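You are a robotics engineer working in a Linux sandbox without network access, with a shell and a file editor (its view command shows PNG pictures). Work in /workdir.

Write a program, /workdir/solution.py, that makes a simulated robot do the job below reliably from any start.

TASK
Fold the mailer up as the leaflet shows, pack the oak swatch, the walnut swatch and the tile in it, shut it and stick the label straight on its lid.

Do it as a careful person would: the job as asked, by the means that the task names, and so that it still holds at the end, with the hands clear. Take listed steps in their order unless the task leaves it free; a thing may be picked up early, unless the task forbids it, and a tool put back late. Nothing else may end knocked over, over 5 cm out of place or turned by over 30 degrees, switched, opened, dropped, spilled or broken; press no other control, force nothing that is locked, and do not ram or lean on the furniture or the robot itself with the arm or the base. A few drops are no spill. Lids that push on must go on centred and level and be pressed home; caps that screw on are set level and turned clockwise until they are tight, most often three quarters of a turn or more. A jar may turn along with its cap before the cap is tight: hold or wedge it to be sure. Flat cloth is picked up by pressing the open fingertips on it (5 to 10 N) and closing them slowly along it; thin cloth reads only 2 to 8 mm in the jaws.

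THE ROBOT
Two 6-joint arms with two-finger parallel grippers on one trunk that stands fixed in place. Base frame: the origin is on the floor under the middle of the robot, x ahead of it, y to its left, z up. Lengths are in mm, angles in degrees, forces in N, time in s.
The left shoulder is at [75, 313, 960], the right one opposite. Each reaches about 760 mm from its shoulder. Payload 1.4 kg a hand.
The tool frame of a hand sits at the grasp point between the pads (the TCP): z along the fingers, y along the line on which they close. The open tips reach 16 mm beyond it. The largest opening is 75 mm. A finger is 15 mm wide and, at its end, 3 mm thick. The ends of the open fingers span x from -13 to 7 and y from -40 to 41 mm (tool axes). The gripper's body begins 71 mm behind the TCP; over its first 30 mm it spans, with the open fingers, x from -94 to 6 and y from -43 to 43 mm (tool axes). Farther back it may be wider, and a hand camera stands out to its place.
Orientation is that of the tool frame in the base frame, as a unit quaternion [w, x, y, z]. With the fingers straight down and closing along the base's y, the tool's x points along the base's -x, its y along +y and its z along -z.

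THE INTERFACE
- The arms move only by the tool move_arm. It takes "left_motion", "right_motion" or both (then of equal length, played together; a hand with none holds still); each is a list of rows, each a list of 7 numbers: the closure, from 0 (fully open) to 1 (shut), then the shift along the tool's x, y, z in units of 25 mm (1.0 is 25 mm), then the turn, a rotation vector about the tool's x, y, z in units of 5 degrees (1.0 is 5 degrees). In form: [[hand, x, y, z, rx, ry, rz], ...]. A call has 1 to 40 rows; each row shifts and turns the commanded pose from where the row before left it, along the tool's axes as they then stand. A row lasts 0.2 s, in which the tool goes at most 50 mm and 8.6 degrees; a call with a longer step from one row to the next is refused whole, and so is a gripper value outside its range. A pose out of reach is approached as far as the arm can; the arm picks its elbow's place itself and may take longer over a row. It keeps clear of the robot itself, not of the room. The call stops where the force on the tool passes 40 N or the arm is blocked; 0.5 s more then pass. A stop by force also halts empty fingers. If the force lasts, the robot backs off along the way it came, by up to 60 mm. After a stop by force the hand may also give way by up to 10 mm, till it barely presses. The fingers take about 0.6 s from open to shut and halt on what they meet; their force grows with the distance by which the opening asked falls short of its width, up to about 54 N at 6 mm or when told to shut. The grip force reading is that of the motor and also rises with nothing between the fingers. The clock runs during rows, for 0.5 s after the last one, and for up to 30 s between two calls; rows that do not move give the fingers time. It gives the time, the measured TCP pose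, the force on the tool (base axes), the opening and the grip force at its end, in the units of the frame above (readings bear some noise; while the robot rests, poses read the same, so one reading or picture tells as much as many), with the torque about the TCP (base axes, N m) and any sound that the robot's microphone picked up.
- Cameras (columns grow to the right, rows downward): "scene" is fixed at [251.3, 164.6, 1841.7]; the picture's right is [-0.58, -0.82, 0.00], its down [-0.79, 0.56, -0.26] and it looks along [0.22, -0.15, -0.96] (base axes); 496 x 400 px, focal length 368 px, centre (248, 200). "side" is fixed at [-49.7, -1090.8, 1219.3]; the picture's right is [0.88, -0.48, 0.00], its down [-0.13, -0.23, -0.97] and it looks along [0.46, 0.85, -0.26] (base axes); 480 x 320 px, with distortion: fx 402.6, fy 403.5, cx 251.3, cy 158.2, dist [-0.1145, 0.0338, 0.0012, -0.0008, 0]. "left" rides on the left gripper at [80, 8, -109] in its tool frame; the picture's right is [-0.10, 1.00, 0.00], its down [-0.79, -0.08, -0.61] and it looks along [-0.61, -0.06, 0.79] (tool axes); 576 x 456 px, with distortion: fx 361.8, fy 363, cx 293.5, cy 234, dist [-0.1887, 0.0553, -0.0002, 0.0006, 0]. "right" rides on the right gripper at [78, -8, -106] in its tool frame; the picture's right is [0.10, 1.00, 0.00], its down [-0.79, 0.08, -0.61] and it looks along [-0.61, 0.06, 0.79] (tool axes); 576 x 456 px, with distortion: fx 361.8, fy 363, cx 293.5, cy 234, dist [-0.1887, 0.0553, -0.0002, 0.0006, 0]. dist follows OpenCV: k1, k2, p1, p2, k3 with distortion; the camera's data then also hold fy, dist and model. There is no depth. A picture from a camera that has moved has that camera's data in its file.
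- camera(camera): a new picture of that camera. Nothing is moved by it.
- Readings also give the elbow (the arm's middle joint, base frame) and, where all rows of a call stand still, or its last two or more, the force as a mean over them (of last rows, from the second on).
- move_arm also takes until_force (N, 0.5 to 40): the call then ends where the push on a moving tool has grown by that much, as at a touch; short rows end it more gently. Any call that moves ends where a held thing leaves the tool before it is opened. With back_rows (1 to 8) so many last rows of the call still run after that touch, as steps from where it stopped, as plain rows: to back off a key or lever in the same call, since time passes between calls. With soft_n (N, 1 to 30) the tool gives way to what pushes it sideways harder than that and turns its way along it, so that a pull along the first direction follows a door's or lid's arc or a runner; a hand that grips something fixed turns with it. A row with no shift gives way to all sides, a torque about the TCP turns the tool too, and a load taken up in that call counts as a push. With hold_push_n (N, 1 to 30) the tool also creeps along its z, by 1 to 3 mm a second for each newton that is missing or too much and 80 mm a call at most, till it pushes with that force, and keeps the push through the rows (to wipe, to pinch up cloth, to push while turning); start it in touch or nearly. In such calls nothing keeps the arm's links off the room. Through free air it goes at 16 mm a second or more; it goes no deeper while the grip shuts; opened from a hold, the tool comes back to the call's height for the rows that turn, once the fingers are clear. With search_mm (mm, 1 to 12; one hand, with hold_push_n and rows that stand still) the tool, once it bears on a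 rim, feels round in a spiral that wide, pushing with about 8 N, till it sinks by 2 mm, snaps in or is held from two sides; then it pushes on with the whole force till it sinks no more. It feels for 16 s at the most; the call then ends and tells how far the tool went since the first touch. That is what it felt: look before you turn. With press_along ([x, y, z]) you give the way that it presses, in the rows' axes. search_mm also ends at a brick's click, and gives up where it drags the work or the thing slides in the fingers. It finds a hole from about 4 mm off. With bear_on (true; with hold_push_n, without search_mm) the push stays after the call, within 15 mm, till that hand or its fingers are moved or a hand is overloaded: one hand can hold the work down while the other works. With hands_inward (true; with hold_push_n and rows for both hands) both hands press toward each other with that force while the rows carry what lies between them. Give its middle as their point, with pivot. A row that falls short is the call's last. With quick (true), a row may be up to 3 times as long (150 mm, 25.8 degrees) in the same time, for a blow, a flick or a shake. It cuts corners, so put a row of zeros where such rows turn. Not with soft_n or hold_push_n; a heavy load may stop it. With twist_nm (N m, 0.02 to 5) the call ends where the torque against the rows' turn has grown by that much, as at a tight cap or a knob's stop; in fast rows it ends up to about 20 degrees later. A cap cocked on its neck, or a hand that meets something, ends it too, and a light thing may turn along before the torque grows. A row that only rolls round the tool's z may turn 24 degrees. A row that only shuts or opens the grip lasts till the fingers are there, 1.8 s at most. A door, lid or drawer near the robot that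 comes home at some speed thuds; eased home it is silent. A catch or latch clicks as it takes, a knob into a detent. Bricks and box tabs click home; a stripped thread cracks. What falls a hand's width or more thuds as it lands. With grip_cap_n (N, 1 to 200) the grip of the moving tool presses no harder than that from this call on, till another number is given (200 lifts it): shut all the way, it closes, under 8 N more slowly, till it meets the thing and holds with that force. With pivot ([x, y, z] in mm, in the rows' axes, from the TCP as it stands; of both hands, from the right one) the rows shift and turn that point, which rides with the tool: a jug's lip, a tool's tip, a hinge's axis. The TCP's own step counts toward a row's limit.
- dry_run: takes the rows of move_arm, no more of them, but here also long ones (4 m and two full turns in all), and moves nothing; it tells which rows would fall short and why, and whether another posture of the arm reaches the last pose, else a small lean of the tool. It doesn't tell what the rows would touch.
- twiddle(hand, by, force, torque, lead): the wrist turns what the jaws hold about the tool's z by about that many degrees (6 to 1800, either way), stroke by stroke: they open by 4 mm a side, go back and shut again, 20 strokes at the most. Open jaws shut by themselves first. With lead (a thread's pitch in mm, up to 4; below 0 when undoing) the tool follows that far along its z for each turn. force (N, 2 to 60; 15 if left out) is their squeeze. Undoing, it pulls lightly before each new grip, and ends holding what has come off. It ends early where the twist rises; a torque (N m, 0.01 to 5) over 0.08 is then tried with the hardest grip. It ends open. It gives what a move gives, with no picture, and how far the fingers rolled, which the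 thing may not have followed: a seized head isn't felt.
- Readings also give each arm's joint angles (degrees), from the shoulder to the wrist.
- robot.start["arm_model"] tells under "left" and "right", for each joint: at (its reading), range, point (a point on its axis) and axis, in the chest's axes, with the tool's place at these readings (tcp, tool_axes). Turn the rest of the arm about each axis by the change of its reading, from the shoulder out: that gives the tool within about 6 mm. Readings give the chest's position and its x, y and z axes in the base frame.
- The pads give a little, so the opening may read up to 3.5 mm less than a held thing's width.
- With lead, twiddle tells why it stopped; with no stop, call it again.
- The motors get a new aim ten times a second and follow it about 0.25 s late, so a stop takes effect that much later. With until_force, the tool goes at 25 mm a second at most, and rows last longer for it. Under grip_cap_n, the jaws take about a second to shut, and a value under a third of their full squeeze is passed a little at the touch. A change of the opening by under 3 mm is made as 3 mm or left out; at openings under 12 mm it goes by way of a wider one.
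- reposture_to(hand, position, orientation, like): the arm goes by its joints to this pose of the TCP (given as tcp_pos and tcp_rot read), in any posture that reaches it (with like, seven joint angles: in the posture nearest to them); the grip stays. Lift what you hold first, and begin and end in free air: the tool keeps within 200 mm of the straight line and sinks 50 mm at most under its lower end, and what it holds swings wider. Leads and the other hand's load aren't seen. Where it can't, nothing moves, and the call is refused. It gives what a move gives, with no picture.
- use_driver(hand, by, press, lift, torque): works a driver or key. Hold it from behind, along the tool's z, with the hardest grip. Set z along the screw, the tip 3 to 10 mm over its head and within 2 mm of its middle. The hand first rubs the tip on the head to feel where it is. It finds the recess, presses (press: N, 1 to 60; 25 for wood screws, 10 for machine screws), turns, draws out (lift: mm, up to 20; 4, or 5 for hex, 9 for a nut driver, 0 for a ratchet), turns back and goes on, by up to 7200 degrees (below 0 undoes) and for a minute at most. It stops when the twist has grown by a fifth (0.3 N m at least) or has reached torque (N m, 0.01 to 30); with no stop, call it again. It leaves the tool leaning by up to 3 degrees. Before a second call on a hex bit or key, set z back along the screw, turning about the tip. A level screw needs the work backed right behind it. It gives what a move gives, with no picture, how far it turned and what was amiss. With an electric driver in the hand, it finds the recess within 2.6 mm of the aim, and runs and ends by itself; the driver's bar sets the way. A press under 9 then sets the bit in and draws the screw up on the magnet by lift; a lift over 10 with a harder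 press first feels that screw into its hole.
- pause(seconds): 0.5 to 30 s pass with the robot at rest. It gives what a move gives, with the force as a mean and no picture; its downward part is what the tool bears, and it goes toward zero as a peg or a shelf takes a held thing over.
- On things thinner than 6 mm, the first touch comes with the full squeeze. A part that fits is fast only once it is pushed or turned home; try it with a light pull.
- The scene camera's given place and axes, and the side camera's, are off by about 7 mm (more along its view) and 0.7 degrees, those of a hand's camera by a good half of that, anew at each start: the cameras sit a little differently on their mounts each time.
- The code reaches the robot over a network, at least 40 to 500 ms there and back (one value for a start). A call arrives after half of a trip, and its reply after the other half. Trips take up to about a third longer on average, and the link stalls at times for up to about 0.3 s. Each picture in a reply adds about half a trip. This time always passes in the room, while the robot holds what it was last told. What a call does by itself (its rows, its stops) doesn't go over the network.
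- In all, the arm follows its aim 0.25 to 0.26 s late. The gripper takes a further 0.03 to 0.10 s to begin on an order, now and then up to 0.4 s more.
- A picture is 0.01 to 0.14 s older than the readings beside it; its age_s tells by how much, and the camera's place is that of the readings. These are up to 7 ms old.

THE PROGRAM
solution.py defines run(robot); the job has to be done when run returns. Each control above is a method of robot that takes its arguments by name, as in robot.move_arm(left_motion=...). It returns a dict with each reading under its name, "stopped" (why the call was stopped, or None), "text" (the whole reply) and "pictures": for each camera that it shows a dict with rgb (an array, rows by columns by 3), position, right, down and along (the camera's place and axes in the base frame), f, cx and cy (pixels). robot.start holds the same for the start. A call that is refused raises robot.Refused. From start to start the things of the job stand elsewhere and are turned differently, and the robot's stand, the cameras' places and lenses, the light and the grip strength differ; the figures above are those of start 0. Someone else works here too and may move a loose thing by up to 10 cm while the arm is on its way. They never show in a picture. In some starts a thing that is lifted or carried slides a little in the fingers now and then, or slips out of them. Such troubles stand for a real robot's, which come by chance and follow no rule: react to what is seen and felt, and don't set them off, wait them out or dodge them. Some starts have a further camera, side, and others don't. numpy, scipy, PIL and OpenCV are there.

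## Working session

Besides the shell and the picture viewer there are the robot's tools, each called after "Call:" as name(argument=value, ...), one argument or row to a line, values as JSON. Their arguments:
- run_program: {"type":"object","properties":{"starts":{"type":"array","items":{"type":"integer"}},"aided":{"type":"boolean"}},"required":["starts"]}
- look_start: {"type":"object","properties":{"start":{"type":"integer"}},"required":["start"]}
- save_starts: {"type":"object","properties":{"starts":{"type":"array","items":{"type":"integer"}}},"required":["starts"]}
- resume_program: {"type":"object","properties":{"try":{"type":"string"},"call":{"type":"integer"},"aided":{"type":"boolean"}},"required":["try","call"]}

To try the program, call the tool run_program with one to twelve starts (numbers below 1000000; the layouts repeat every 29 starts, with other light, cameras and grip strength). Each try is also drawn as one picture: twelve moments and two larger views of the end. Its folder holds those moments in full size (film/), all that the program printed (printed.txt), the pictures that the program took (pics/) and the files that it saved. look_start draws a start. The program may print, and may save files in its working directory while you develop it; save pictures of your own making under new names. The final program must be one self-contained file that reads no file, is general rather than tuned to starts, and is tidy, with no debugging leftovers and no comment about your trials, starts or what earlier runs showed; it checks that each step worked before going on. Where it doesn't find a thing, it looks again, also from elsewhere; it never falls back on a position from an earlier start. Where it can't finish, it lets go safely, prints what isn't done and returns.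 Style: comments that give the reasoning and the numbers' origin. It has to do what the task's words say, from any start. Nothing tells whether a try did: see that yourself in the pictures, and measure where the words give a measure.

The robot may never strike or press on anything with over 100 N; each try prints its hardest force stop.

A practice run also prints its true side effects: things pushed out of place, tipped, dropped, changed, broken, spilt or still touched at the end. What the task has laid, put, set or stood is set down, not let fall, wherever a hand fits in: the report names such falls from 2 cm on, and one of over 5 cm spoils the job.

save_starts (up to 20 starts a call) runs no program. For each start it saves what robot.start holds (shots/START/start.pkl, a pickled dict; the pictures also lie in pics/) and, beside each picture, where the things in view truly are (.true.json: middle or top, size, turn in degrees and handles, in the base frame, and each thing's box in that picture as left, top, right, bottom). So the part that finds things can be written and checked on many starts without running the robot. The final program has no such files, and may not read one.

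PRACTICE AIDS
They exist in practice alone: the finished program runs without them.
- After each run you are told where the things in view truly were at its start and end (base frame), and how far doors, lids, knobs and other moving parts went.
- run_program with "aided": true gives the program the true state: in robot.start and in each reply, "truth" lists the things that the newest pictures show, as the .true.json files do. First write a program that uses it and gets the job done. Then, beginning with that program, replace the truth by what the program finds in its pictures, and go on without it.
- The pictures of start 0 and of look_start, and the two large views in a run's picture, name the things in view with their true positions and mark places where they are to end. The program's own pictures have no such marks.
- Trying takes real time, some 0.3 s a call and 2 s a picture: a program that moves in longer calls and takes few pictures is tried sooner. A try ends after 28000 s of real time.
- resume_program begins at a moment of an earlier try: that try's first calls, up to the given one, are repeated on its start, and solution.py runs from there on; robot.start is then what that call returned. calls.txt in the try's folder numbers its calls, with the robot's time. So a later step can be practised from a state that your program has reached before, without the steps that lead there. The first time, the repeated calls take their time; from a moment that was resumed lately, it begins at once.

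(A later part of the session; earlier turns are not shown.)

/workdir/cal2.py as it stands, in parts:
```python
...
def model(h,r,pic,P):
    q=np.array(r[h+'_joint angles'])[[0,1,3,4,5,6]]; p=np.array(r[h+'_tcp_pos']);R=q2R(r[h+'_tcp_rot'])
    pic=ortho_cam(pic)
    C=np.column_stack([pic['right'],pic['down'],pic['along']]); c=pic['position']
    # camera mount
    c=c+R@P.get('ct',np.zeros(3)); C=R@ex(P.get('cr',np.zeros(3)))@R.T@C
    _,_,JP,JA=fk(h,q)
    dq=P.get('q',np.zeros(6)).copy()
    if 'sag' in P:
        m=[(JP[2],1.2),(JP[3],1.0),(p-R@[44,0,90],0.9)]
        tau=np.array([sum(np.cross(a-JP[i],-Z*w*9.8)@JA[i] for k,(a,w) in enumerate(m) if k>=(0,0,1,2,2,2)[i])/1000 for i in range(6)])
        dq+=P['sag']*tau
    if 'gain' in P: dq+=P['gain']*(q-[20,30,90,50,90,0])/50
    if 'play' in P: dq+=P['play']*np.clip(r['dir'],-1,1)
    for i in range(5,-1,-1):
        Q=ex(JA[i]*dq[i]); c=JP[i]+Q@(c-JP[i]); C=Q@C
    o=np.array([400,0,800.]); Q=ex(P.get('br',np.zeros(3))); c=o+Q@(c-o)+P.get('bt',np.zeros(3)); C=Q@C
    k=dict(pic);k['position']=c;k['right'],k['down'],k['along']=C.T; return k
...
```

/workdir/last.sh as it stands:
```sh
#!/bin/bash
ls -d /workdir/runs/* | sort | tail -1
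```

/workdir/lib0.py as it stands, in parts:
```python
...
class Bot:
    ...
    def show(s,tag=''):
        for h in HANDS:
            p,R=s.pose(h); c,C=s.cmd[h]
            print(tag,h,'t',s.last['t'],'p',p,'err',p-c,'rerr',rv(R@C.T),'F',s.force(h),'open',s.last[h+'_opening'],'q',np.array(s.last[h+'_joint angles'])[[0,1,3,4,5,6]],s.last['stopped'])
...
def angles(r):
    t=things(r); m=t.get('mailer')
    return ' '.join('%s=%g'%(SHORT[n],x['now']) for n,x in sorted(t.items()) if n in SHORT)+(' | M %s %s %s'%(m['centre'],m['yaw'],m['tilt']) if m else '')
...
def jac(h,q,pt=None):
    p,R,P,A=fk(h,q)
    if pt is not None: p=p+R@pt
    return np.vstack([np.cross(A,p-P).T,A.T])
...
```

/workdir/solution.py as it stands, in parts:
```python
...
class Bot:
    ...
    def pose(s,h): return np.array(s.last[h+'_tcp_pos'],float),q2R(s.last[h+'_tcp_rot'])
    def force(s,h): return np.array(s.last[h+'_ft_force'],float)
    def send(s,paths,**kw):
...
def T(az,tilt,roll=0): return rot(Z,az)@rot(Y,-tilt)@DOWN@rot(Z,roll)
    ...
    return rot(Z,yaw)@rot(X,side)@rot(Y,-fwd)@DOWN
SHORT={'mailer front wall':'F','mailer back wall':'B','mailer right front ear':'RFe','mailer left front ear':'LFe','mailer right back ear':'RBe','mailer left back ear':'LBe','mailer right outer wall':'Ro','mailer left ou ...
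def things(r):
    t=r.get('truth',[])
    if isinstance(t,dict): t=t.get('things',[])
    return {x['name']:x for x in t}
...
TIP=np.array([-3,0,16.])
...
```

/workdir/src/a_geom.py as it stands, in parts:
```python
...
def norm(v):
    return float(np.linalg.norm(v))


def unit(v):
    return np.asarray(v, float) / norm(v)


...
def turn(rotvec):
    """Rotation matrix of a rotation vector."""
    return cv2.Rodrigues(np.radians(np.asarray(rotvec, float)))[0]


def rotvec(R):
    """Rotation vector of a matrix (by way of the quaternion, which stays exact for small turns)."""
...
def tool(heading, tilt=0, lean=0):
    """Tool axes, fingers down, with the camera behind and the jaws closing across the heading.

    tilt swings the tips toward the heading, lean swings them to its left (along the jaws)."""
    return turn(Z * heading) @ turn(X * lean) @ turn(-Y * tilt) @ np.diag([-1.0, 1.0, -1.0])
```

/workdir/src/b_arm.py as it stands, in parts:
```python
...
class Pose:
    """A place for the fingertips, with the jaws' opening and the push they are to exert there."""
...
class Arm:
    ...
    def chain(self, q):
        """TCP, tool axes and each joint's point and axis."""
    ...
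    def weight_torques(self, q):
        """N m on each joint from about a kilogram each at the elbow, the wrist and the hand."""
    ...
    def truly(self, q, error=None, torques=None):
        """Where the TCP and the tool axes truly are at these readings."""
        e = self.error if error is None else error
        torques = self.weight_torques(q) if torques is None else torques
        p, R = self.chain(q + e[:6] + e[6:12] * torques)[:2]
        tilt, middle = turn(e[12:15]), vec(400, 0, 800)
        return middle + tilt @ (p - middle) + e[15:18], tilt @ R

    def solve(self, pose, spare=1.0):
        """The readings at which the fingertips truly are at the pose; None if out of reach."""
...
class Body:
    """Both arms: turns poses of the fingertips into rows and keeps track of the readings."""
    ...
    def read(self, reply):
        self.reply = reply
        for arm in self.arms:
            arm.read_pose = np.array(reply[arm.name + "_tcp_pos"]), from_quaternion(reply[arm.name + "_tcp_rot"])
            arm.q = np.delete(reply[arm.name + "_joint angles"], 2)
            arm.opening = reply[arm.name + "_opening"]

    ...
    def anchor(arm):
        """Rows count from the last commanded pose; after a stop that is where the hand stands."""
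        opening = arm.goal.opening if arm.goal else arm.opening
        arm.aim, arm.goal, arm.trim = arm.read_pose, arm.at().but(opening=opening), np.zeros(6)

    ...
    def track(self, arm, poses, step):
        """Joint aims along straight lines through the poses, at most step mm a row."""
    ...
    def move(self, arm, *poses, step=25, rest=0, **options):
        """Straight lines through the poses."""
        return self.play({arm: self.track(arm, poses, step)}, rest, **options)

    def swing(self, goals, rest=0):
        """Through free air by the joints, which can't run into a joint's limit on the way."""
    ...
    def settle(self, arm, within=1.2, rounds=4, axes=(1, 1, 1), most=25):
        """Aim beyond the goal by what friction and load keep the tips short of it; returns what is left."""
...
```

```bash
cd /workdir && cat > src/c_model.py <<'E'

# ---------------------------------------------------------------- the mailer
# Its own axes, from the middle of its floor: u to the right as seen from the front wall, v toward
# the lid, w up. The die-cut outline was traced from close pictures of the flat blank.

CARD = 2.6                      # thickness
HALF_LENGTH, HALF_WIDTH, WALL = 93.3, 56.5, 63.2       # between the creases
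EAR_HINGE, WING_HINGE, LID_HINGE, TUCK_HINGE = 90.0, 82.0, 119.7, 229.3
SIDE_EDGE, FRONT_EDGE, TUCK_EDGE = 225.0, -119.0, 286.0


def both_halves(right_half):
    return right_half + [(-u, v) for u, v in reversed(right_half)]


def panels():
    """name: (parent, a point of its crease, the flat direction away from that crease, outline)"""
    found = {
        "floor": (None, (0, 0), (0, 1), both_halves([(93.3, -56.5), (93.3, 56.5)])),
        "front": ("floor", (0, -56.5), (0, -1),
                  both_halves([(0.1, -109), (5, -110.3), (8.7, -114), (10, -119), (90, -119), (90, -56.5)])),
        "back": ("floor", (0, 56.5), (0, 1), both_halves([(90, 56.5), (90, 119.7)])),
        "lid": ("back", (0, LID_HINGE), (0, 1), both_halves([(82, LID_HINGE), (82, TUCK_HINGE)])),
        "tuck": ("lid", (0, TUCK_HINGE), (0, 1),
                 both_halves([(77, TUCK_HINGE), (77, 265), (74, 275), (66, 283), (55, 286)])),
    }
    ear = [(90, 59.5), (142, 59.5), (142, 102), (118, 116), (90, 117.5)]
    for side, s in (("right", 1), ("left", -1)):
        for name, parent, crease, outline in (
                ("front ear", "front", 90, [(u, -v) for u, v in ear]),
                ("back ear", "back", 90, ear),
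                ("outer", "floor", 93.3, [(93.3, -57), (156.4, -57), (156.4, 57), (93.3, 57)]),
                ("top", side + " outer", 156.4, [(156.4, -55), (163.1, -55), (163.1, 55), (156.4, 55)]),
                ("inner", side + " top", 163.1,
                 [(163.1, -53.5), (225, -50.5), (225, -39), (227, -39), (227, -19), (225, -19), (225, 19),
                  (227, 19), (227, 39), (225, 39), (225, 50.5), (163.1, 53.5)]),
                ("wing", "lid", 82, [(82, 122), (98, 128), (112, 138), (124, 152), (136, 170), (137, 204),
                                     (82, 223)])):
            found[side + " " + name] = (parent, (s * crease, 0), (s, 0), [(s * u, v) for u, v in outline])
    return found


PANELS = panels()
NAMES = list(PANELS)
CREASES = NAMES[1:]


def panel_map():
    """Which panel each square millimetre of the flat blank belongs to (-1: none)."""
    grid = np.full((440, 480), -1, np.int16)
    for i, name in enumerate(NAMES):
        corners = np.round((np.array(PANELS[name][3]) + (240, 130)) * 16).astype(np.int32)
        cv2.fillPoly(grid, [corners], i, shift=4)
    return grid


def outline_points(spacing=5):
    """Points along each panel's rim: their panel, flat place and outward direction."""
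    owner, places, normals = [], [], []
    for i, name in enumerate(NAMES):
        corners = np.array(PANELS[name][3], float)
        sense = np.sign(cv2.contourArea(corners.astype(np.float32), oriented=True))
        for a, b in zip(corners, np.roll(corners, -1, 0)):
            count = int(round(norm(b - a) / spacing))
            for k in range(count):
                along = unit(b - a)
                owner.append(i)
                places.append([*(a + (b - a) * (k + .5) / count), 0])
                normals.append([sense * along[1], -sense * along[0], 0])
    return np.array(owner), np.array(places), np.array(normals)


PANEL_MAP = panel_map()
RIM_OWNER, RIM_PLACE, RIM_NORMAL = outline_points()


class Mailer:
    """Where the mailer lies and how far each crease is folded (0 flat, 90 as in the finished box)."""

    def __init__(self, origin, yaw, angles=None):
        self.origin, self.yaw = np.array(origin, float), float(yaw)     # origin lies on the table top
        self.angles = dict.fromkeys(CREASES, 0.0) | dict(angles or {})
        self.axes = turn(Z * yaw)

    def folded(self, angles):
        return Mailer(self.origin, self.yaw, self.angles | angles)

    def shifted(self, dx, dy, dyaw):
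        return Mailer(self.origin + (dx, dy, 0), self.yaw + dyaw, self.angles)

    def point(self, u, v, w=0.0):
        return self.origin + self.axes @ (u, v, w)

    def own(self, p):
        return (p - self.origin) @ self.axes

    def pose(self, place, heading, tilt=0, lean=0, opening=0.0, push=(0, 0, 0)):
        """A pose in the mailer's axes; heading 0 points from the front wall to the lid, 90 to the left."""
        return Pose(self.point(*place), tool(self.yaw + 90 + heading, tilt, lean), opening, self.axes @ push)

    def frames(self):
        """For each panel, the turn and shift that take its flat middle plane to the room."""
        frames = {"floor": (self.axes, self.origin + Z * CARD / 2)}
        for name in CREASES:
            parent, crease, away, _ = PANELS[name]
            fold, crease = turn(vec(away[1], -away[0], 0) * self.angles[name]), vec(*crease, 0)
            R, t = frames[parent]
            frames[name] = R @ fold, t + R @ (crease - fold @ crease)
        return np.array([frames[n][0] for n in NAMES]), np.array([frames[n][1] for n in NAMES])

    def on(self, name, u, v, w=0.0):
        """Where a point of the flat blank has got to with its panel; w is toward the inside face."""
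        R, t = self.frames()
        i = NAMES.index(name)
        return R[i] @ (u, v, w) + t[i]

    def hit(self, eye, rays):
        """The first panel that each ray meets (-1: none) and how far along the ray."""
        first, nearest = np.full(len(rays), -1), np.full(len(rays), np.inf)
        for i, (R, t) in enumerate(zip(*self.frames())):
            start, way = (eye - t) @ R, rays @ R
            far = -start[2] / np.where(np.abs(way[:, 2]) < 1e-9, 1e-9, way[:, 2])
            cell = np.clip(start[:2] + far[:, None] * way[:, :2] + (240.5, 130.5), 0, (479, 439)).astype(int)
            met = (PANEL_MAP[cell[:, 1], cell[:, 0]] == i) & (far > 0) & (far < nearest)
            first[met], nearest[met] = i, far[met]
        return first, nearest

E
cat > src/d_vision.py <<'E'

# ---------------------------------------------------------------- pictures


class View:
    """A picture with its camera's lens and place."""

    def __init__(self, data):
        self.rgb = np.asarray(data["rgb"])
        self.focal = vec(data["f"], data.get("fy", data["f"]))
        self.centre = vec(data["cx"], data["cy"])
        self.dist = np.array(data.get("dist", np.zeros(5)), float)
        u, _, vt = np.linalg.svd(np.array([data["right"], data["down"], data["along"]], float).T)
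        self.eye, self.axes = np.array(data["position"], float), u @ vt
        self.doubt = vec(8, 8, 12, .8, .8, .8)      # of the place and turn of the camera
        soft = cv2.GaussianBlur(self.rgb.astype(np.float32), (0, 0), .7) + 2
        self.light = soft.max(2)
        # Card is brown and the table blue-grey; this ratio tells them apart in sun and shade alike.
        self.warmth = (soft[..., 0] - soft[..., 2]) / (soft[..., 0] + soft[..., 2])
        self.hidden = np.zeros(self.light.shape, bool)

    def nudged(self, change):
        other = object.__new__(View)
        other.__dict__.update(self.__dict__, eye=self.eye + change[:3], axes=turn(change[3:6]) @ self.axes)
        return other

    def pixels(self, points):
        """Where points show; NaN behind the camera or far to its side, where the lens model fails."""
        local = (np.asarray(points, float) - self.eye) @ self.axes
        flat = local[..., :2] / np.maximum(local[..., 2:], 1e-6)
        flat[(np.abs(flat) > 1.5).any(-1)] = np.nan
        x, y = flat[..., 0], flat[..., 1]
        k1, k2, p1, p2, k3 = self.dist
        r = x * x + y * y
        bend = 1 + r * (k1 + r * (k2 + r * k3))
        return self.centre + self.focal * np.stack([x * bend + 2 * p1 * x * y + p2 * (r + 2 * x * x),
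                                                    y * bend + p1 * (r + 2 * y * y) + 2 * p2 * x * y], -1)

    def rays(self, pixels):
        seen = ((np.asarray(pixels, float) - self.centre) / self.focal).reshape(-1, 1, 2)
        flat = cv2.undistortPointsIter(seen, np.eye(3), self.dist, None, None, (3, 20, 1e-8))[:, 0]
        return np.c_[flat, np.ones(len(flat))] @ self.axes.T

    def on_level(self, pixels, z):
        rays = self.rays(pixels)
        return self.eye + rays * (z - self.eye[2]) / rays[:, 2:]

    def masked(self, image):
        return np.where(self.hidden, np.nan, image).astype(np.float32)

    def hide_black(self):
        """Mark the black hands: broad, dark and without colour."""
        dark = (self.light < .45 * np.percentile(self.light, 75)) & (self.warmth < .14)
        dark = cv2.morphologyEx(dark.astype(np.uint8), cv2.MORPH_OPEN, np.ones((5, 5)))
        self.hidden |= cv2.dilate(dark, np.ones((7, 7))) > 0


def sample(image, pixels):
    """The image between its pixels; NaN outside of it."""
    where = np.nan_to_num(pixels, nan=-9).astype(np.float32)
    shape = where.shape[:-1]
    where = where.reshape(-1, shape[-1], 2)
    if not where.size:
        return np.zeros(shape + image.shape[2:], np.float32)
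    values = cv2.remap(image, where[..., 0], where[..., 1], cv2.INTER_LINEAR,
                       borderMode=cv2.BORDER_CONSTANT, borderValue=(np.nan,) * 3)
    return values.reshape(shape + image.shape[2:])


def rim_points(mailer, chosen, sink):
    """Room places and outward directions of rim points, sink mm off the card's middle plane."""
    R, t = mailer.frames()
    owner = RIM_OWNER[chosen]
    places = RIM_PLACE[chosen] + np.outer(sink, Z)
    return np.einsum("nij,nj->ni", R[owner], places) + t[owner], np.einsum("nij,nj->ni", R[owner], RIM_NORMAL[chosen])


def visible_rim(view, mailer):
    """The rim points that stand out against what is not card: index, sink, pixel and outward direction there."""
    chosen = np.arange(len(RIM_OWNER))
    places, outward = rim_points(mailer, chosen, np.zeros(len(chosen)))
    faces = mailer.frames()[0][RIM_OWNER][:, :, 2]
    to_eye = view.eye - places
    # A cut edge turned toward the camera is dark, and reads as half card; else the near face bounds it.
    sink = np.where((to_eye * outward).sum(1) > 0, 0, np.sign((to_eye * faces).sum(1)) * CARD / 2)
    places = places + faces * sink[:, None]
    pixels = view.pixels(places)
    along = view.pixels(places + np.cross(faces, outward)) - pixels
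    normals = along[:, ::-1] * (1, -1) / np.maximum(np.linalg.norm(along, axis=1, keepdims=True), 1e-9)
    normals *= np.sign(((view.pixels(places + outward) - pixels) * normals).sum(1, keepdims=True))
    size = vec(*view.light.shape[::-1])
    chosen = np.flatnonzero((np.abs(pixels - size / 2) < size / 2 + 40).all(1) & np.isfinite(normals).all(1))
    if not len(chosen):
        return chosen, sink[chosen], pixels[chosen], normals[chosen]
    gap = np.maximum(2.0, 3.0 * view.focal[0] / np.linalg.norm(to_eye[chosen], axis=1))[:, None]
    probes = [pixels[chosen] + k * gap * normals[chosen] for k in (-1, 1, 2)]
    met = mailer.hit(view.eye, view.rays(np.concatenate(probes)))[0].reshape(3, -1)
    chosen = chosen[(met[0] >= 0) & (met[1] < 0) & (met[2] < 0)]
    return chosen, sink[chosen], pixels[chosen], normals[chosen]


def find_steps(image, pixels, normals, reach):
    """How far along each normal the image falls most steeply, and by how much."""
    offsets = np.arange(-reach - 2, reach + 2.01, .5)
    profile = sample(image, pixels[:, None] + normals[:, None] * offsets[:, None])
    fall = (profile[:, :-8] + profile[:, 2:-6] - profile[:, 6:-2] - profile[:, 8:]) / 2
    whole = np.isfinite(fall).all(1)
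    fall = np.nan_to_num(fall)
    near = np.abs(np.arange(fall.shape[1]) - fall.argmax(1)[:, None]) < 6
    weights = np.clip(fall - .7 * fall.max(1, keepdims=True), 0, None) * near
    return (weights * offsets[4:-4]).sum(1) / (weights.sum(1) + 1e-9), np.where(whole, fall.max(1), np.nan)


CARD_WARMTH = 0.3       # above the table's


def card_edges(view, mailer, reach):
    """Rim points matched to the picture, and the share of those in sight that found an edge."""
    chosen, sink, pixels, normals = visible_rim(view, mailer)
    offsets, falls = find_steps(view.masked(view.warmth / CARD_WARMTH), pixels, normals, reach)
    good = np.nan_to_num(falls) > .35
    found = (pixels + offsets[:, None] * normals)[good]
    return (chosen[good], sink[good], found, normals[good]), good.sum() / max(np.isfinite(falls).sum(), 1)


def edge_errors(view, mailer, edges):
    chosen, sink, found, normals = edges
    return np.nan_to_num(((view.pixels(rim_points(mailer, chosen, sink)[0]) - found) * normals).sum(1), nan=30)


def sight_blank(view, mailer):
    """Fit a hand camera's place to the flat blank: the view put right, and how well that is known."""
    _, _, pixels, normals = visible_rim(view, mailer)
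    if len(pixels) < 40:
        return None
    # Up to 6 degrees and 20 mm of error shift the picture by some 60 pixels: find that shift first.
    image = view.masked(np.clip(view.warmth / CARD_WARMTH, -.2, 1))
    shifts = np.stack(np.meshgrid(*[np.arange(-66, 67, 3)] * 2), -1).reshape(-1, 1, 2)
    contrast = sample(image, pixels - 5 * normals + shifts) - sample(image, pixels + 5 * normals + shifts)
    dx, dy = shifts[np.nansum(contrast, 1).argmax(), 0]
    change = np.r_[0, 0, 0, np.degrees(view.axes @ (dy, -dx, 0) / view.focal[0])]
    for reach in (14, 10, 7, 5, 3, 3):
        edges, share = card_edges(view.nudged(change), mailer, reach)
        if len(edges[0]) < 40:
            return None
        fit = least_squares(lambda x: np.r_[edge_errors(view.nudged(x), mailer, edges), x[:3] / 30, x[3:] / 10],
                            change, loss="cauchy", f_scale=reach / 5, max_nfev=12)
        change = fit.x
    if share < .6 or np.median(np.abs(fit.fun)) > .7:
        return None
    return view.nudged(change), np.linalg.inv(fit.jac.T @ fit.jac)


FINGER_CORNERS = np.array([[6.5, -39, 15.5], [6.5, 39, 15.5]])      # topmost in a hand camera's picture


def finger_pixels(light, guesses):
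    """The tops of the two open black fingers in a picture that is light around them, or None."""
    found = []
    for guess in guesses:
        left, top = np.round(guess).astype(int) - 32
        patch = cv2.resize(light[top:top + 72, left:left + 64], None, fx=4, fy=4, interpolation=cv2.INTER_CUBIC)
        black, behind = np.percentile(patch, 3), np.median(patch[:32])
        labels = cv2.connectedComponents((patch < (black + behind) / 2).astype(np.uint8))[1]
        if behind < 1.6 * black or not labels[-1].any():
            return None
        rows, columns = np.nonzero(labels == np.bincount(labels[-1][labels[-1] > 0]).argmax())
        if rows.min() < 8:
            return None
        crown = (rows >= rows.min() + 6) & (rows < rows.min() + 12)
        found.append((left, top) + (vec(columns[crown].mean(), rows.min()) + .5) / 4 - .5)
    return np.array(found)


class HandView(View):
    """A picture from a hand, placed by what is known of that arm's errors."""

    def __init__(self, data, arm):
        super().__init__(data)
        p, R = arm.read_pose
        self.arm, self.q, self.torques = arm, arm.q.copy(), arm.weight_torques(arm.q)
        self.mount = R.T @ (self.eye - p), R.T @ self.axes
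        self.eye, self.axes = self.placed(arm.error)
        self.doubt = vec(1.2, 1.2, 1.2, .2, .2, .2)
        self.hide_black()

    def mounted(self, error):
        return self.mount[0] + error[21:24], turn(error[18:21]) @ self.mount[1]

    def placed(self, error):
        p, R = self.arm.truly(self.q, error, self.torques)
        eye, axes = self.mounted(error)
        return p + R @ eye, R @ axes

    def own_fingers(self, error):
        """The pixels at which the open fingers' corners should show."""
        view = self.nudged(np.zeros(6))
        view.eye, view.axes = self.mounted(error)
        return view.pixels(FINGER_CORNERS)


def calibrate(sightings, fingers, mailer):
    """Fit both arms' errors and the blank's place to the sightings; returns the blank and the worst miss."""
    arms = list(fingers)
    weights = []
    for view, seen, spread in sightings:
        # The joints' play isn't modelled: it leaves about a millimetre and 0.2 degrees in each sighting.
        weights.append(np.linalg.cholesky(np.linalg.inv(spread + np.diag(view.doubt ** 2))).T)

    def misses(x):
        errors = {arm: x[4 + 24 * i:28 + 24 * i] for i, arm in enumerate(arms)}
        swivel, out = turn(Z * x[3]), []
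        for (view, seen, _), weight in zip(sightings, weights):
            eye, axes = view.placed(errors[view.arm])
            eye = mailer.origin + swivel.T @ (eye - mailer.origin - x[:3])
            out.append(weight @ np.r_[eye - seen.eye, rotvec(swivel.T @ axes @ seen.axes.T)])
        for arm, (view, pixels) in fingers.items():
            out += [(errors[arm] - ERROR_USUAL) / ERROR_SPREAD, (view.own_fingers(errors[arm]) - pixels).ravel() / .7]
        return np.concatenate(out + [x[:4] / 100])

    start = np.concatenate([np.zeros(4)] + [arm.error for arm in arms])
    fit = least_squares(misses, start, loss="soft_l1", f_scale=2, x_scale="jac", max_nfev=25)
    for i, arm in enumerate(arms):
        arm.error = fit.x[4 + 24 * i:28 + 24 * i]
    each = np.linalg.norm(fit.fun[:6 * len(sightings)].reshape(-1, 6), axis=1)
    return Mailer(mailer.origin + fit.x[:3], mailer.yaw + fit.x[3], mailer.angles), each

E
cat > t.py <<'E'
import pickle,time,json,glob
exec(''.join(open(f).read() for f in sorted(glob.glob('src/[a-d]_*.py'))))
np.set_printoptions(precision=2,suppress=True,linewidth=200)
for s in (0,29,14,22):
    V=pickle.load(open('runs/012_start%d/views.pkl'%s,'rb'))
    m=[x for x in json.load(open('shots/%d/pics/000_scene.true.json'%(s%29)))['things'] if x['name']=='mailer'][0]
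    M=Mailer([*m['centre'][:2],740],m['yaw']); t0=time.time()
    class R: start=V[0][1]
    b=Body(R); S=[];F={};L={}
    for h,r,pic,cmd in V:
        b.read(r); arm=getattr(b,h); v=HandView(pic,arm); x=sight_blank(v,M)
        if x: S.append((v,*x))
        if arm.opening>70: L.setdefault(arm,[]).append(v)
    for arm,vs in L.items(): F[arm]=(vs[0],finger_pixels(np.max([v.light for v in vs],0),vs[0].own_fingers(arm.error)))
    t1=time.time(); M2,each=calibrate(S,F,M); print(s,len(S),t1-t0,time.time()-t1,M2.origin-M.origin,M2.yaw-M.yaw,each.round(1))
    E={a:a.error.copy() for a in b.arms}
    for a in b.arms: print(a.error); a.error=ERROR_USUAL.copy()
    M3,each=calibrate(S[::2],F,M); d=[]
    for v,_,_ in S:
        a=v.arm; d.append(M3.own(a.truly(v.q)[0])-M2.own(a.truly(v.q,E[a])[0]))
    print('half-set diff',np.abs(d).max(0))
    pickle.dump(dict(err={a.name:E[a] for a in b.arms},true=(M.origin,M.yaw),mine=(M2.origin,M2.yaw)),open('cache/cal_%d.pkl'%s,'wb'))
E
python3 t.py
```

```text
0 28 10.595288276672363 6.60930871963501 [ 7.02 -6.09  4.08] -0.5918712987656534 [0.9 2.5 1.2 3.3 0.9 1.8 1.5 1.4 2.3 1.3 1.9 2.4 1.8 1.4 2.5 1.2 2.  1.3 0.7 0.9 2.  1.8 1.6 1.7 1.2 1.  1.6 1.7]
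[ 0.27 -0.53 -0.06 -3.16  0.08  2.98 -0.    0.05  0.05  0.22  0.88  0.    0.27 -0.75  0.04 -3.86 -2.33  3.59 -0.15 -0.22  0.15  1.94  0.12 -1.15]
[ -0.02  -0.43  -0.12  -0.54   1.54  -2.55   0.     0.05   0.04   0.35   0.71   0.     0.05  -0.58  -0.05   3.75   2.37   4.38   0.06  -0.2    0.3    5.58  -2.6  -12.62]
half-set diff [0.69 0.66 0.89]
29 28 10.531804084777832 5.216043472290039 [ 7.21 -5.62  6.69] -0.5759482544061996 [1.  1.8 1.1 2.5 0.7 1.4 1.3 1.3 1.7 1.6 2.  1.6 1.5 1.2 3.8 0.8 2.1 3.  1.3 0.6 2.2 1.7 2.1 2.  1.5 2.  1.5 2.6]
[ 0.24 -0.71 -0.23 -2.86  0.07  3.35 -0.    0.05  0.06  0.19  0.81  0.    0.21 -0.89 -0.04 -3.23 -0.33  1.86  0.21 -0.47  0.19 -4.56 -2.55  1.91]
[ 0.01 -0.36 -0.19 -0.63  1.37 -2.72  0.    0.04  0.03  0.36  0.77 -0.   -0.26 -0.44  0.04  3.12  0.37  6.09 -0.21  0.16 -0.27 -2.47  0.3   4.33]
half-set diff [1.47 1.33 1.14]
14 28 6.744741678237915 3.3808236122131348 [-10.98  -2.36   2.6 ] -0.6643964830304299 [1.3 2.1 2.  0.6 1.3 1.  1.6 1.  1.2 1.3 1.5 1.1 0.9 1.8 1.6 1.7 1.4 1.9 1.1 0.9 1.7 1.6 1.6 2.7 1.4 1.5 1.2 0.8]
[ 0.12 -0.56  0.59  0.49 -0.44 -0.84  0.    0.04  0.08  0.62  0.86 -0.    0.28 -0.64 -0.01 -0.96 -0.67  4.08 -0.18  0.22  0.36  0.78  0.05  3.12]
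[ 0.04 -0.13  0.27  1.91  1.2  -0.49 -0.    0.04  0.07  0.57  0.88  0.   -0.22 -0.68  0.01  1.12  0.69  3.91 -0.08 -0.18 -0.36  2.5  -5.59 -4.34]
half-set diff [0.57 0.86 0.69]
22 28 6.7361671924591064 4.936776399612427 [-8.56 -5.38  3.1 ] -0.32524335741510413 [1.1 2.5 1.3 1.2 1.8 1.1 1.9 1.7 1.8 1.6 2.1 1.2 2.5 1.9 1.2 1.  3.1 1.8 1.4 1.7 1.9 2.  1.6 1.2 1.5 1.5 1.9 1.3]
[-0.12 -0.25  0.34  3.6  -2.37  1.94  0.    0.06  0.09  0.46  0.66  0.    0.03 -1.03 -0.2  13.51  0.95  3.53  0.03 -0.47  0.03 -4.48 -5.71  1.46]
[  0.79  -0.37  -0.53  -0.21   3.99   4.88   0.     0.05   0.05   0.35   0.75  -0.    -0.07  -0.51   0.19 -13.33  -0.92   4.45  -0.27  -0.11  -0.29  -0.25   1.16  -2.28]
half-set diff [0.82 1.14 0.71]
```

```bash
cd /workdir && cat > src/e_shape.py <<'E'

# ---------------------------------------------------------------- room for the hands

# A finger's sections from its tip up, measured in side views: tool z, its back in x, its thickness.
FINGER = ((16, -8, 3), (3, -18, 6), (-10, -28, 9), (-19, -37, 13), (-28, -47, 19), (-37, -66, 26),
          (-45, -94, 33), (-58, -94, 33))


def hand_balls(opening):
    """The hand as balls (x, y, z, radius) in tool axes."""
    balls = [(x, side * (opening / 2 + y), z, 0) for z, back, thick in FINGER for side in (-1, 1)
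             for x in np.linspace(back, 7, 2 + int((7 - back) / 12))
             for y in np.linspace(0, thick, 2 + int(thick / 12))]
    balls += [(x, y, -72, 12) for x in np.linspace(-84, -4, 6) for y in np.linspace(-42, 42, 6)]
    balls += [(-CRANK, 0, z, 31) for z in range(-95, -200, -20)] + [(-80, y, -92, 14) for y in (-16, 16)]
    balls += [(x, 0, -120, 5) for x in range(-10, 80, 10)] + [(90, y, -117, 19) for y in (-8, 8)]
    return np.array(balls, float)


def arm_balls(arm, pose):
    """Hand, wrist and forearm as balls in the room; None if the pose is out of reach."""
    q = arm.solve(pose)
    if q is None:
        return None
    p, R, points, axes = arm.chain(q)
    hand = hand_balls(pose.opening)
    hand[:, :3] = pose.p + (hand[:, :3] - TIP) @ pose.R.T
    shift = pose.p - p - R @ TIP
    motor = [[*(points[4] + shift + arm.side * axes[4] * d), 38] for d in (0, 20, 40, 58)]
    links = [[*(points[3] + shift + (other - points[3]) * t), 40]
             for other, steps in ((points[4], (.5,)), (points[2], (0, .15, .3, .45, .6))) for t in steps]
    return np.vstack([hand, motor, links])


def gap(a, b):
    """The least distance between two sets of balls."""
    square = (a[:, :3] ** 2).sum(1)[:, None] + (b[:, :3] ** 2).sum(1) - 2 * a[:, :3] @ b[:, :3].T
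    return float((np.sqrt(np.maximum(square, 0)) - a[:, 3:] - b[:, 3]).min())


def card_balls(mailer, names):
    """The named panels as points 6 mm apart."""
    v, u = np.mgrid[2:440:6, 0:480:6]
    R, t = mailer.frames()
    balls = []
    for i in map(NAMES.index, names):
        inside = PANEL_MAP[v, u] == i
        flat = np.vstack([np.c_[u[inside] - 240, v[inside] - 130, 0 * u[inside]], RIM_PLACE[RIM_OWNER == i]])
        balls.append(flat @ R[i].T + t[i])
    balls = np.vstack(balls)
    return np.c_[balls, np.full(len(balls), CARD / 2)]

E
cat > src/x_dev.py <<'E'

# ---------------------------------------------------------------- dev only
import os, pickle, re, time, sys
np.set_printoptions(precision=1, suppress=True, linewidth=200)
START = int((re.findall(r'start(\d+)', os.getcwd()) or [0])[0])
SHORT={'front':'F','back':'B','right front ear':'RFe','left front ear':'LFe','right back ear':'RBe','left back ear':'LBe','right outer':'Ro','left outer':'Lo','right top':'Rt','left top':'Lt','right inner':'Ri','left inner':'Li','lid':'lid','tuck':'tuck','right wing':'Rw','left wing':'Lw'}
def mine(n):
    n=n[7:].replace('wall top','top').replace(' wall','').replace(' flap','').replace('lid wing','wing'); return n
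def log(*a):
    with open('log.txt','a') as f: f.write(' '.join(str(x) for x in a)+'\n')
class Dev:
    """wraps the robot: counts calls, keeps the newest truth"""
    def __init__(s,robot):
        s.r=robot; s.start=robot.start; s.Refused=robot.Refused; s.n=0; s.things={}; s.ang={}; s.fresh=set(); s.take(robot.start); s.shots=[]; s.t=0
    def take(s,r):
        t=r.get('truth',[]); s.fresh=set()
        for x in (t.get('things',[]) if isinstance(t,dict) else t):
            s.things[x['name']]=x
            if x['name'].startswith('mailer ') and 'now' in x: s.ang[mine(x['name'])]=x['now']; s.fresh.add(mine(x['name']))
        s.t=r.get('t',getattr(s,'t',0))
    def __getattr__(s,name):
        def call(**k):
            r=getattr(s.r,name)(**k); s.n+=1; s.take(r)
            for key,v in r.items():
                if 'reach' in key or 'sound' in key or 'heard' in key: log('!! #%d'%s.n,key,str(v)[:160])
            if r.get('stopped'): log('!! #%d stopped'%s.n,r['stopped'])
            return r
        return call
    def load(s,body):
        c=pickle.load(open('/workdir/cache/cal_%d.pkl'%START,'rb')); s.c=c
        for a in body.arms: a.error=c['err'][a.name].copy(); body.anchor(a)
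    def tomine(s,p):
        (o,y),(o2,y2)=s.c['true'],s.c['mine']; return o2+turn(Z*(y2-y))@(np.array(p,float)-o)
    def mailer(s):
        m=s.things['mailer']; return Mailer(s.tomine([*m['centre'][:2],740]),m['yaw']+s.c['mine'][1]-s.c['true'][1],s.ang)
    def state(s):
        m=s.things.get('mailer')
        return ' '.join('%s%s%g'%(SHORT[n],'=' if n in s.fresh else '~',round(s.ang[n])) for n in SHORT if abs(s.ang.get(n,0))>=1)+(' | %g %g %g y%g t%g'%(*m['centre'],m['yaw'],m['tilt']) if m else '')
    def show(s,body,arm,M,tag=''):
        P=arm.at(); log('#%d'%s.n,tag,arm.name[0],M.own(P.p),'e',(P.p-arm.goal.p)@M.axes,'F',np.round(np.array(body.reply[arm.name+'_ft_force'])@M.axes),s.state())
    def snap(s,body,cam,tag=''):
        r=s.camera(camera=cam); s.shots.append(dict(cam=cam,pic=r['pictures'][cam],reply={k:v for k,v in body.reply.items() if k not in('pictures','text','truth')},ang=dict(s.ang),fresh=set(s.fresh),things=dict(s.things),tag=tag))
        pickle.dump(s.shots,open('shots.pkl','wb'))
    def save(s,body,name,extra=None):
        pickle.dump(dict(arms=[a.__dict__ for a in body.arms],ang=s.ang,things=s.things,n=s.n,extra=extra,c=getattr(s,'c',None)),open('state_%s.pkl'%name,'wb')); log('== saved',name,'at call',s.n,'t',s.t)
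    def restore(s,body,path):
        d=pickle.load(open(path,'rb')); s.ang=d['ang']|s.ang; s.things=d['things']|s.things; s.n=d['n']; s.c=d['c']
        for a,x in zip(body.arms,d['arms']): a.__dict__.update(x)
        return d['extra']
E
cat > mk.sh <<'E'
#!/bin/bash
cd /workdir; cat src/[a-e]_*.py src/x_dev.py "$@" > solution.py; python3 -c "import ast;ast.parse(open('solution.py').read())"
E
chmod +x mk.sh
cat > off.py <<'E'
import glob,pickle,json,time
exec(''.join(open(f).read() for f in sorted(glob.glob('/workdir/src/[a-e]_*.py'))))
np.set_printoptions(precision=1,suppress=True,linewidth=200)
E
cat > e9.py <<'E'
def run(robot):
    robot=Dev(robot); b=Body(robot); robot.load(b); M=robot.mailer(); L,R=b.arms
    for (hl,tl,ll,ol),(hr,tr,lr,orr) in (((-90,30,0,40),(90,20,0,75)),((-90,30,0,40),(0,25,0,75)),((0,25,-20,0),(0,25,20,0)),((0,25,0,75),(0,25,0,75)),((-90,45,0,0),(90,45,0,0))):
        pl=M.pose((-60,-20,60),hl,tl,ll,ol); pr=M.pose((200,-20,60),hr,tr,lr,orr)
        b.swing({L:[pl],R:[pr]},rest=2)
        tr_=b.track(R,[pr.but(M.axes@(-280,0,0))],7.01); R.goal=pr
        rows=[];aim=R.aim
        for q,o in tr_:
            p1,R1=R.chain(q)[:2]; rows.append([1-o/75,*(aim[1].T@(p1-aim[0])/25).tolist(),*(rotvec(aim[1].T@R1)/5).tolist()]); aim=p1,R1
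        r=robot.dry_run(right_motion=rows[:40])
        g=[round(gap(arm_balls(L,pl),arm_balls(R,R.at(q).but(opening=o)))) for q,o in tr_]
        log(r['text'][:260]); log(list(enumerate(g,1))[8::3])
E
./mk.sh e9.py
```

```text
(no output)
```

Call:
run_program(
  starts=[0],
  aided=true,
)

```text
start 0: the program ran to its end; ended at 18 s after 10 calls; force stops 0; side effects: none; picture: runs/014_start0/film.png
truly, at the start (base frame, mm): mailer middle [438.0, -3.0, 741.0], turned -88.0 degrees; oak swatch middle [640.0, 194.0, 748.0], turned 129.0 degrees; mailer inside top [442.0, -2.0, 743.0], turned -88.0 degrees; walnut swatch middle [683.0, 360.0, 748.0], turned 10.0 degrees; tile middle [446.0, 298.0, 748.0], turned 61.0 degrees; label middle [642.0, -330.0, 815.0], turned -105.0 degrees; mailer front wall middle [350.0, -5.0, 741.0], turned to -0.0 degrees (shut 90.0, open 0.0); mailer right front ear middle [355.0, -120.0, 741.0], turned to -0.0 degrees (shut 90.0, open 0.0); mailer left front ear middle [348.0, 110.0, 741.0], turned to -0.0 degrees (shut 90.0, open 0.0); mailer right outer wall middle [442.0, -127.0, 741.0], turned to -0.0 degrees (shut 90.0, open 0.0); mailer right wall top middle [443.0, -162.0, 741.0], turned to 0.0 degrees (shut 90.0, open 0.0); mailer right inner wall middle [444.0, -197.0, 741.0], turned to 0.0 degrees (shut 90.0, open 0.0); mailer left outer wall middle [434.0, 122.0, 741.0], turned to -0.0 degrees (shut 90.0, open 0.0); mailer back wall middle [526.0, 0.0, 741.0], turned to -0.0 degrees (shut 90.0, open 0.0); mailer right back ear middle [528.0, -115.0, 741.0], turned to 0.0 degrees (shut 90.0, open 0.0); mailer left wall top middle [433.0, 157.0, 741.0], turned to 0.0 degrees (shut 90.0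, open 0.0)
truly, at the end (base frame, mm): mailer middle [438.0, -3.0, 741.0], turned -88.0 degrees; oak swatch middle [640.0, 194.0, 748.0], turned 129.0 degrees; mailer inside top [442.0, -2.0, 743.0], turned -88.0 degrees; walnut swatch middle [683.0, 360.0, 748.0], turned 10.0 degrees; tile middle [446.0, 298.0, 748.0], turned 61.0 degrees; label middle [642.0, -330.0, 815.0], turned -105.0 degrees; mailer right inner wall middle [444.0, -197.0, 741.0], turned to 0.0 degrees (shut 90.0, open 0.0); mailer right wall top middle [443.0, -162.0, 741.0], turned to 0.0 degrees (shut 90.0, open 0.0); mailer left outer wall middle [434.0, 122.0, 741.0], turned to -0.0 degrees (shut 90.0, open 0.0); mailer left front ear middle [348.0, 110.0, 741.0], turned to -0.0 degrees (shut 90.0, open 0.0); mailer right outer wall middle [442.0, -127.0, 741.0], turned to -0.0 degrees (shut 90.0, open 0.0); mailer left wall top middle [433.0, 157.0, 741.0], turned to 0.0 degrees (shut 90.0, open 0.0); mailer front wall middle [350.0, -5.0, 741.0], turned to -0.0 degrees (shut 90.0, open 0.0); mailer left back ear middle [521.0, 115.0, 741.0], turned to 0.0 degrees (shut 90.0, open 0.0); mailer right front ear middle [355.0, -120.0, 741.0], turned to -0.0 degrees (shut 90.0, open 0.0); mailer left inner wall middle [432.0, 192.0, 741.0], turned to 0.0 degrees (shut 90.0, open 0.0)
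truly, parts that move: mailer front wall turns from 90 (shut) to 0 (open) degrees: -0 at the start, -0 to -0 on the way, -0 at the end; mailer right front ear turns from 90 (shut) to 0 (open) degrees: -0 at the start, -0 to -0 on the way, -0 at the end; mailer left front ear turns from 90 (shut) to 0 (open) degrees: -0 at the start, -0 to -0 on the way, -0 at the end; mailer right outer wall turns from 90 (shut) to 0 (open) degrees: -0 at the start, -0 to -0 on the way, -0 at the end; mailer right wall top turns from 90 (shut) to 0 (open) degrees: 0 at the start, 0 to 0 on the way, 0 at the end; mailer right inner wall turns from 90 (shut) to 0 (open) degrees: 0 at the start, 0 to 0 on the way, 0 at the end; mailer left outer wall turns from 90 (shut) to 0 (open) degrees: -0 at the start, -0 to -0 on the way, -0 at the end; mailer back wall turns from 90 (shut) to 0 (open) degrees: -0 at the start, -0 to -0 on the way, -0 at the end
```

```bash
cd /workdir && cat > lg.sh <<'E'
#!/bin/bash
d=$(/workdir/last.sh); echo $d; cut -c1-${1:-220} $d/log.txt | sed -E 's/\[ +/[/g; s/ +/ /g; s/\.( |\])/\1/g'; grep -A12 Traceback $d/printed.txt | tail -5; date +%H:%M
E
./lg.sh 300
```

```text
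/workdir/runs/014_start0
right hand would fall short: row 30, 31, 32, 33, 34, 35, 36, 37, 38, 39, 40 (row 30: the arm would meet the other arm; short by 8.0 mm and 0.0 degrees; no clear posture reaches the last pose from here; it does with the tool turned by [22.0, 20.0, 6.0] degrees 
[(9, 79), (12, 59), (15, 38), (18, 19), (21, 5), (24, -11), (27, -17), (30, -23), (33, -34), (36, -55), (39, -65)]
right hand would fall short: row 30, 31, 32, 33, 34, 35, 36, 37, 38, 39, 40 (row 30: the arm would meet the other arm; short by 8.0 mm and 0.0 degrees; no clear posture reaches the last pose from here; it does with the tool turned by [28.0, -1.0, 12.0] degrees
[(9, 76), (12, 55), (15, 34), (18, 13), (21, 4), (24, -4), (27, -20), (30, -22), (33, -41), (36, -47), (39, -62)]
right hand would fall short: row 38, 39, 40 (row 38: the arm would meet the other arm; short by 7.0 mm and 0.0 degrees; no clear posture reaches the last pose from here; it does with the tool turned by [10.0, 8.0, 8.0] degrees about the base axes)
[(9, 150), (12, 129), (15, 108), (18, 87), (21, 66), (24, 45), (27, 24), (30, 3), (33, -18), (36, -23), (39, -24)]
right hand would fall short: row 18, 19, 20, 21, 22, 23, 24, 25, 26, 27, 28, 29, 30, 31, 32, 33, 34, 35, 36, 37, 38, 39, 40 (row 18: the arm would meet the other arm; short by 4.0 mm and 0.0 degrees; no clear posture reaches the last pose from here)
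[(9, 56), (12, 35), (15, 14), (18, -7), (21, -30), (24, -53), (27, -70), (30, -70), (33, -70), (36, -69), (39, -76)]
!! #10 every row is in reach 
every row is in reach
[(9, 150), (12, 129), (15, 108), (18, 87), (21, 66), (24, 45), (27, 24), (30, 3), (33, 1), (36, -10), (39, -20)]
23:32
```

```bash
cd /workdir && cat > t.py <<'E'
from off import *
import itertools
L,R=Arm('left'),Arm('right')
def fingerpose(M,place,heading,tilt,lean,opening):
    P=M.pose(place,heading,tilt,lean,opening)
    y=P.R[:,1]; low=-np.sign(y[2])
    return P.but(-P.R@vec(7*np.sign(tilt),low*opening/2,0))
def search(M,work,warm,harm,cards,spots,n=4):
    Wb=[arm_balls(warm,p) for p in work]
    if any(w is None for w in Wb): return 'unreach %s'%[i for i,w in enumerate(Wb) if w is None]
    W=np.vstack(Wb); out=[]
    for (u,v),h,t,o in itertools.product(spots,(0,-30,-60,-90,-120),(10,20,30,36),(30,60)):
        P=M.pose((u,v,CARD+7*sin(t)),h*harm.side,t,0,o); B=arm_balls(harm,P)
        if B is None: continue
        gc=gap(B,cards)
        if gc>4: out.append((round(gap(B,W)),round(gc),u,v,h,t,o))
    return sorted(out)[::-1][:n]
for Xc,Yc in ((340,0),(440,60)):
  M=Mailer((Xc,Yc,740),-90)
  for ul,tilt,op in ((45,20,45),(60,30,45),(75,30,45),(60,10,45)):
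    work=[fingerpose(M,(ul,v,z),90,tilt,-12,op) for v,z in((-125,0),(-104,40),(-70,38),(-25,38))]
    cards=np.vstack([card_balls(M.folded({'front':a}),['front','left front ear']) for a in(90,110,132)])
    print(Xc,ul,tilt,search(M,work,R,L,cards,[(-55,15)],3),search(M,work[:2],R,L,cards[:1],[(-55,15)],1))
E
python3 t.py
```

```text
340 45 20 [(3, 5, -55, 15, -120, 36, 30), (-5, 14, -55, 15, 0, 10, 60), (-5, 14, -55, 15, 0, 10, 30)] [(41, 48, -55, 15, -30, 10, 30)]
340 60 30 [(27, 5, -55, 15, -120, 36, 30), (22, 14, -55, 15, 0, 10, 60), (22, 14, -55, 15, 0, 10, 30)] [(54, 48, -55, 15, -30, 10, 60)]
340 75 30 [(37, 5, -55, 15, -120, 36, 30), (33, 14, -55, 15, 0, 10, 60), (33, 14, -55, 15, 0, 10, 30)] [(66, 36, -55, 15, -120, 36, 30)]
340 60 10 [(-8, 5, -55, 15, -120, 36, 30), (-9, 14, -55, 15, 0, 10, 60), (-9, 14, -55, 15, 0, 10, 30)] [(35, 48, -55, 15, -30, 10, 30)]
440 45 20 [(3, 5, -55, 15, -120, 36, 30), (-5, 14, -55, 15, 0, 10, 60), (-5, 14, -55, 15, 0, 10, 30)] [(41, 48, -55, 15, -30, 10, 30)]
440 60 30 [(27, 14, -55, 15, 0, 10, 60), (27, 14, -55, 15, 0, 10, 30), (27, 5, -55, 15, -120, 36, 30)] [(54, 48, -55, 15, -30, 10, 60)]
440 75 30 [(40, 14, -55, 15, 0, 10, 60), (40, 14, -55, 15, 0, 10, 30), (37, 5, -55, 15, -120, 36, 30)] [(66, 36, -55, 15, -120, 36, 30)]
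440 60 10 [(-8, 5, -55, 15, -120, 36, 30), (-9, 14, -55, 15, 0, 10, 60), (-9, 14, -55, 15, 0, 10, 30)] [(28, 30, -55, 15, -60, 20, 30)]
```

```bash
cd /workdir && cat > p1.py <<'E'
def corner(pose, x, y):
    """the pose that puts that point of the tips' plane where pose.p is"""
    return pose.but(-pose.R @ vec(x, y, 0), push=pose.push)
def low_finger(M,place,heading,tilt,lean,opening,push=(0,0,0)):
    P=M.pose(place,heading,tilt,lean,opening,push)
    return corner(P,7*np.sign(tilt),-np.sign(P.R[2,1])*opening/2)
def home(arm): return Pose((290,arm.side*360,930),tool(-arm.side*20,10),0)
def above(P,z=880): return P.but(Z*max(0,z-P.p[2]))
def goto(b,arm,P,z=860):
    b.swing({arm:[above(arm.goal,z),above(P,z)]}); b.move(arm,P,step=35,rest=1)
def hold(b,arm,M,u,v,heading,tilt,opening,force=20):
    P=M.pose((u,v,CARD+7*sin(tilt)),heading,tilt,0,opening)
    goto(b,arm,P.but(Z*6)); b.settle(arm)
    b.move(arm,P.but(push=-Z*3),P.but(push=-Z*force),step=4,rest=1)
def unhold(b,arm):
    P=arm.goal.but(); b.move(arm,P,P.but(Z*10),step=5); b.move(arm,P.but(Z*110),step=35)
def front(robot,b,M):
    L,R=b.arms
    hold(b,L,M,-55,15,0,10,60); robot.show(b,L,M,'hold')
    f=lambda v,z,pv=0,pz=0:low_finger(M,(60,v,z),90,30,-12,45,(0,pv,pz))
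    goto(b,R,f(-127,8)); b.settle(R); robot.show(b,R,M,'pre')
    b.move(R,f(-126,0,0,-2),f(-119,0,5,-1),step=3,rest=1); robot.show(b,R,M,'touch')
    for a in (10,20,30,42):
        b.move(R,f(-56.5-62.5*cos(a),62.5*sin(a),5,2.5),step=4); robot.show(b,R,M,'a%d'%a)
    for v,pv,pz in((-85,3,2),(-60,4.5,0),(-40,4,-1.5)):
        b.move(R,f(v,38,pv,pz),step=6); robot.show(b,R,M,'v%d'%v)
    b.move(R,f(-28,38,3,-2.5),step=6);b.settle(R); robot.show(b,R,M,'over')
    robot.snap(b,'scene')
    b.move(R,f(-66,40),f(-70,80),step=10); robot.show(b,R,M,'off')
    b.swing({R:[above(R.goal),home(R)]})
    robot.snap(b,'scene'); robot.show(b,R,M,'end')
E
cat > e10.py <<'E'
def run(robot):
    robot=Dev(robot); b=Body(robot); robot.load(b); M=robot.mailer(); L,R=b.arms
    b.swing({L:[home(L)],R:[home(R)]}); robot.snap(b,'scene')
    front(robot,b,M)
    robot.save(b,'front')
E
./mk.sh p1.py e10.py
```

```text
(no output)
```

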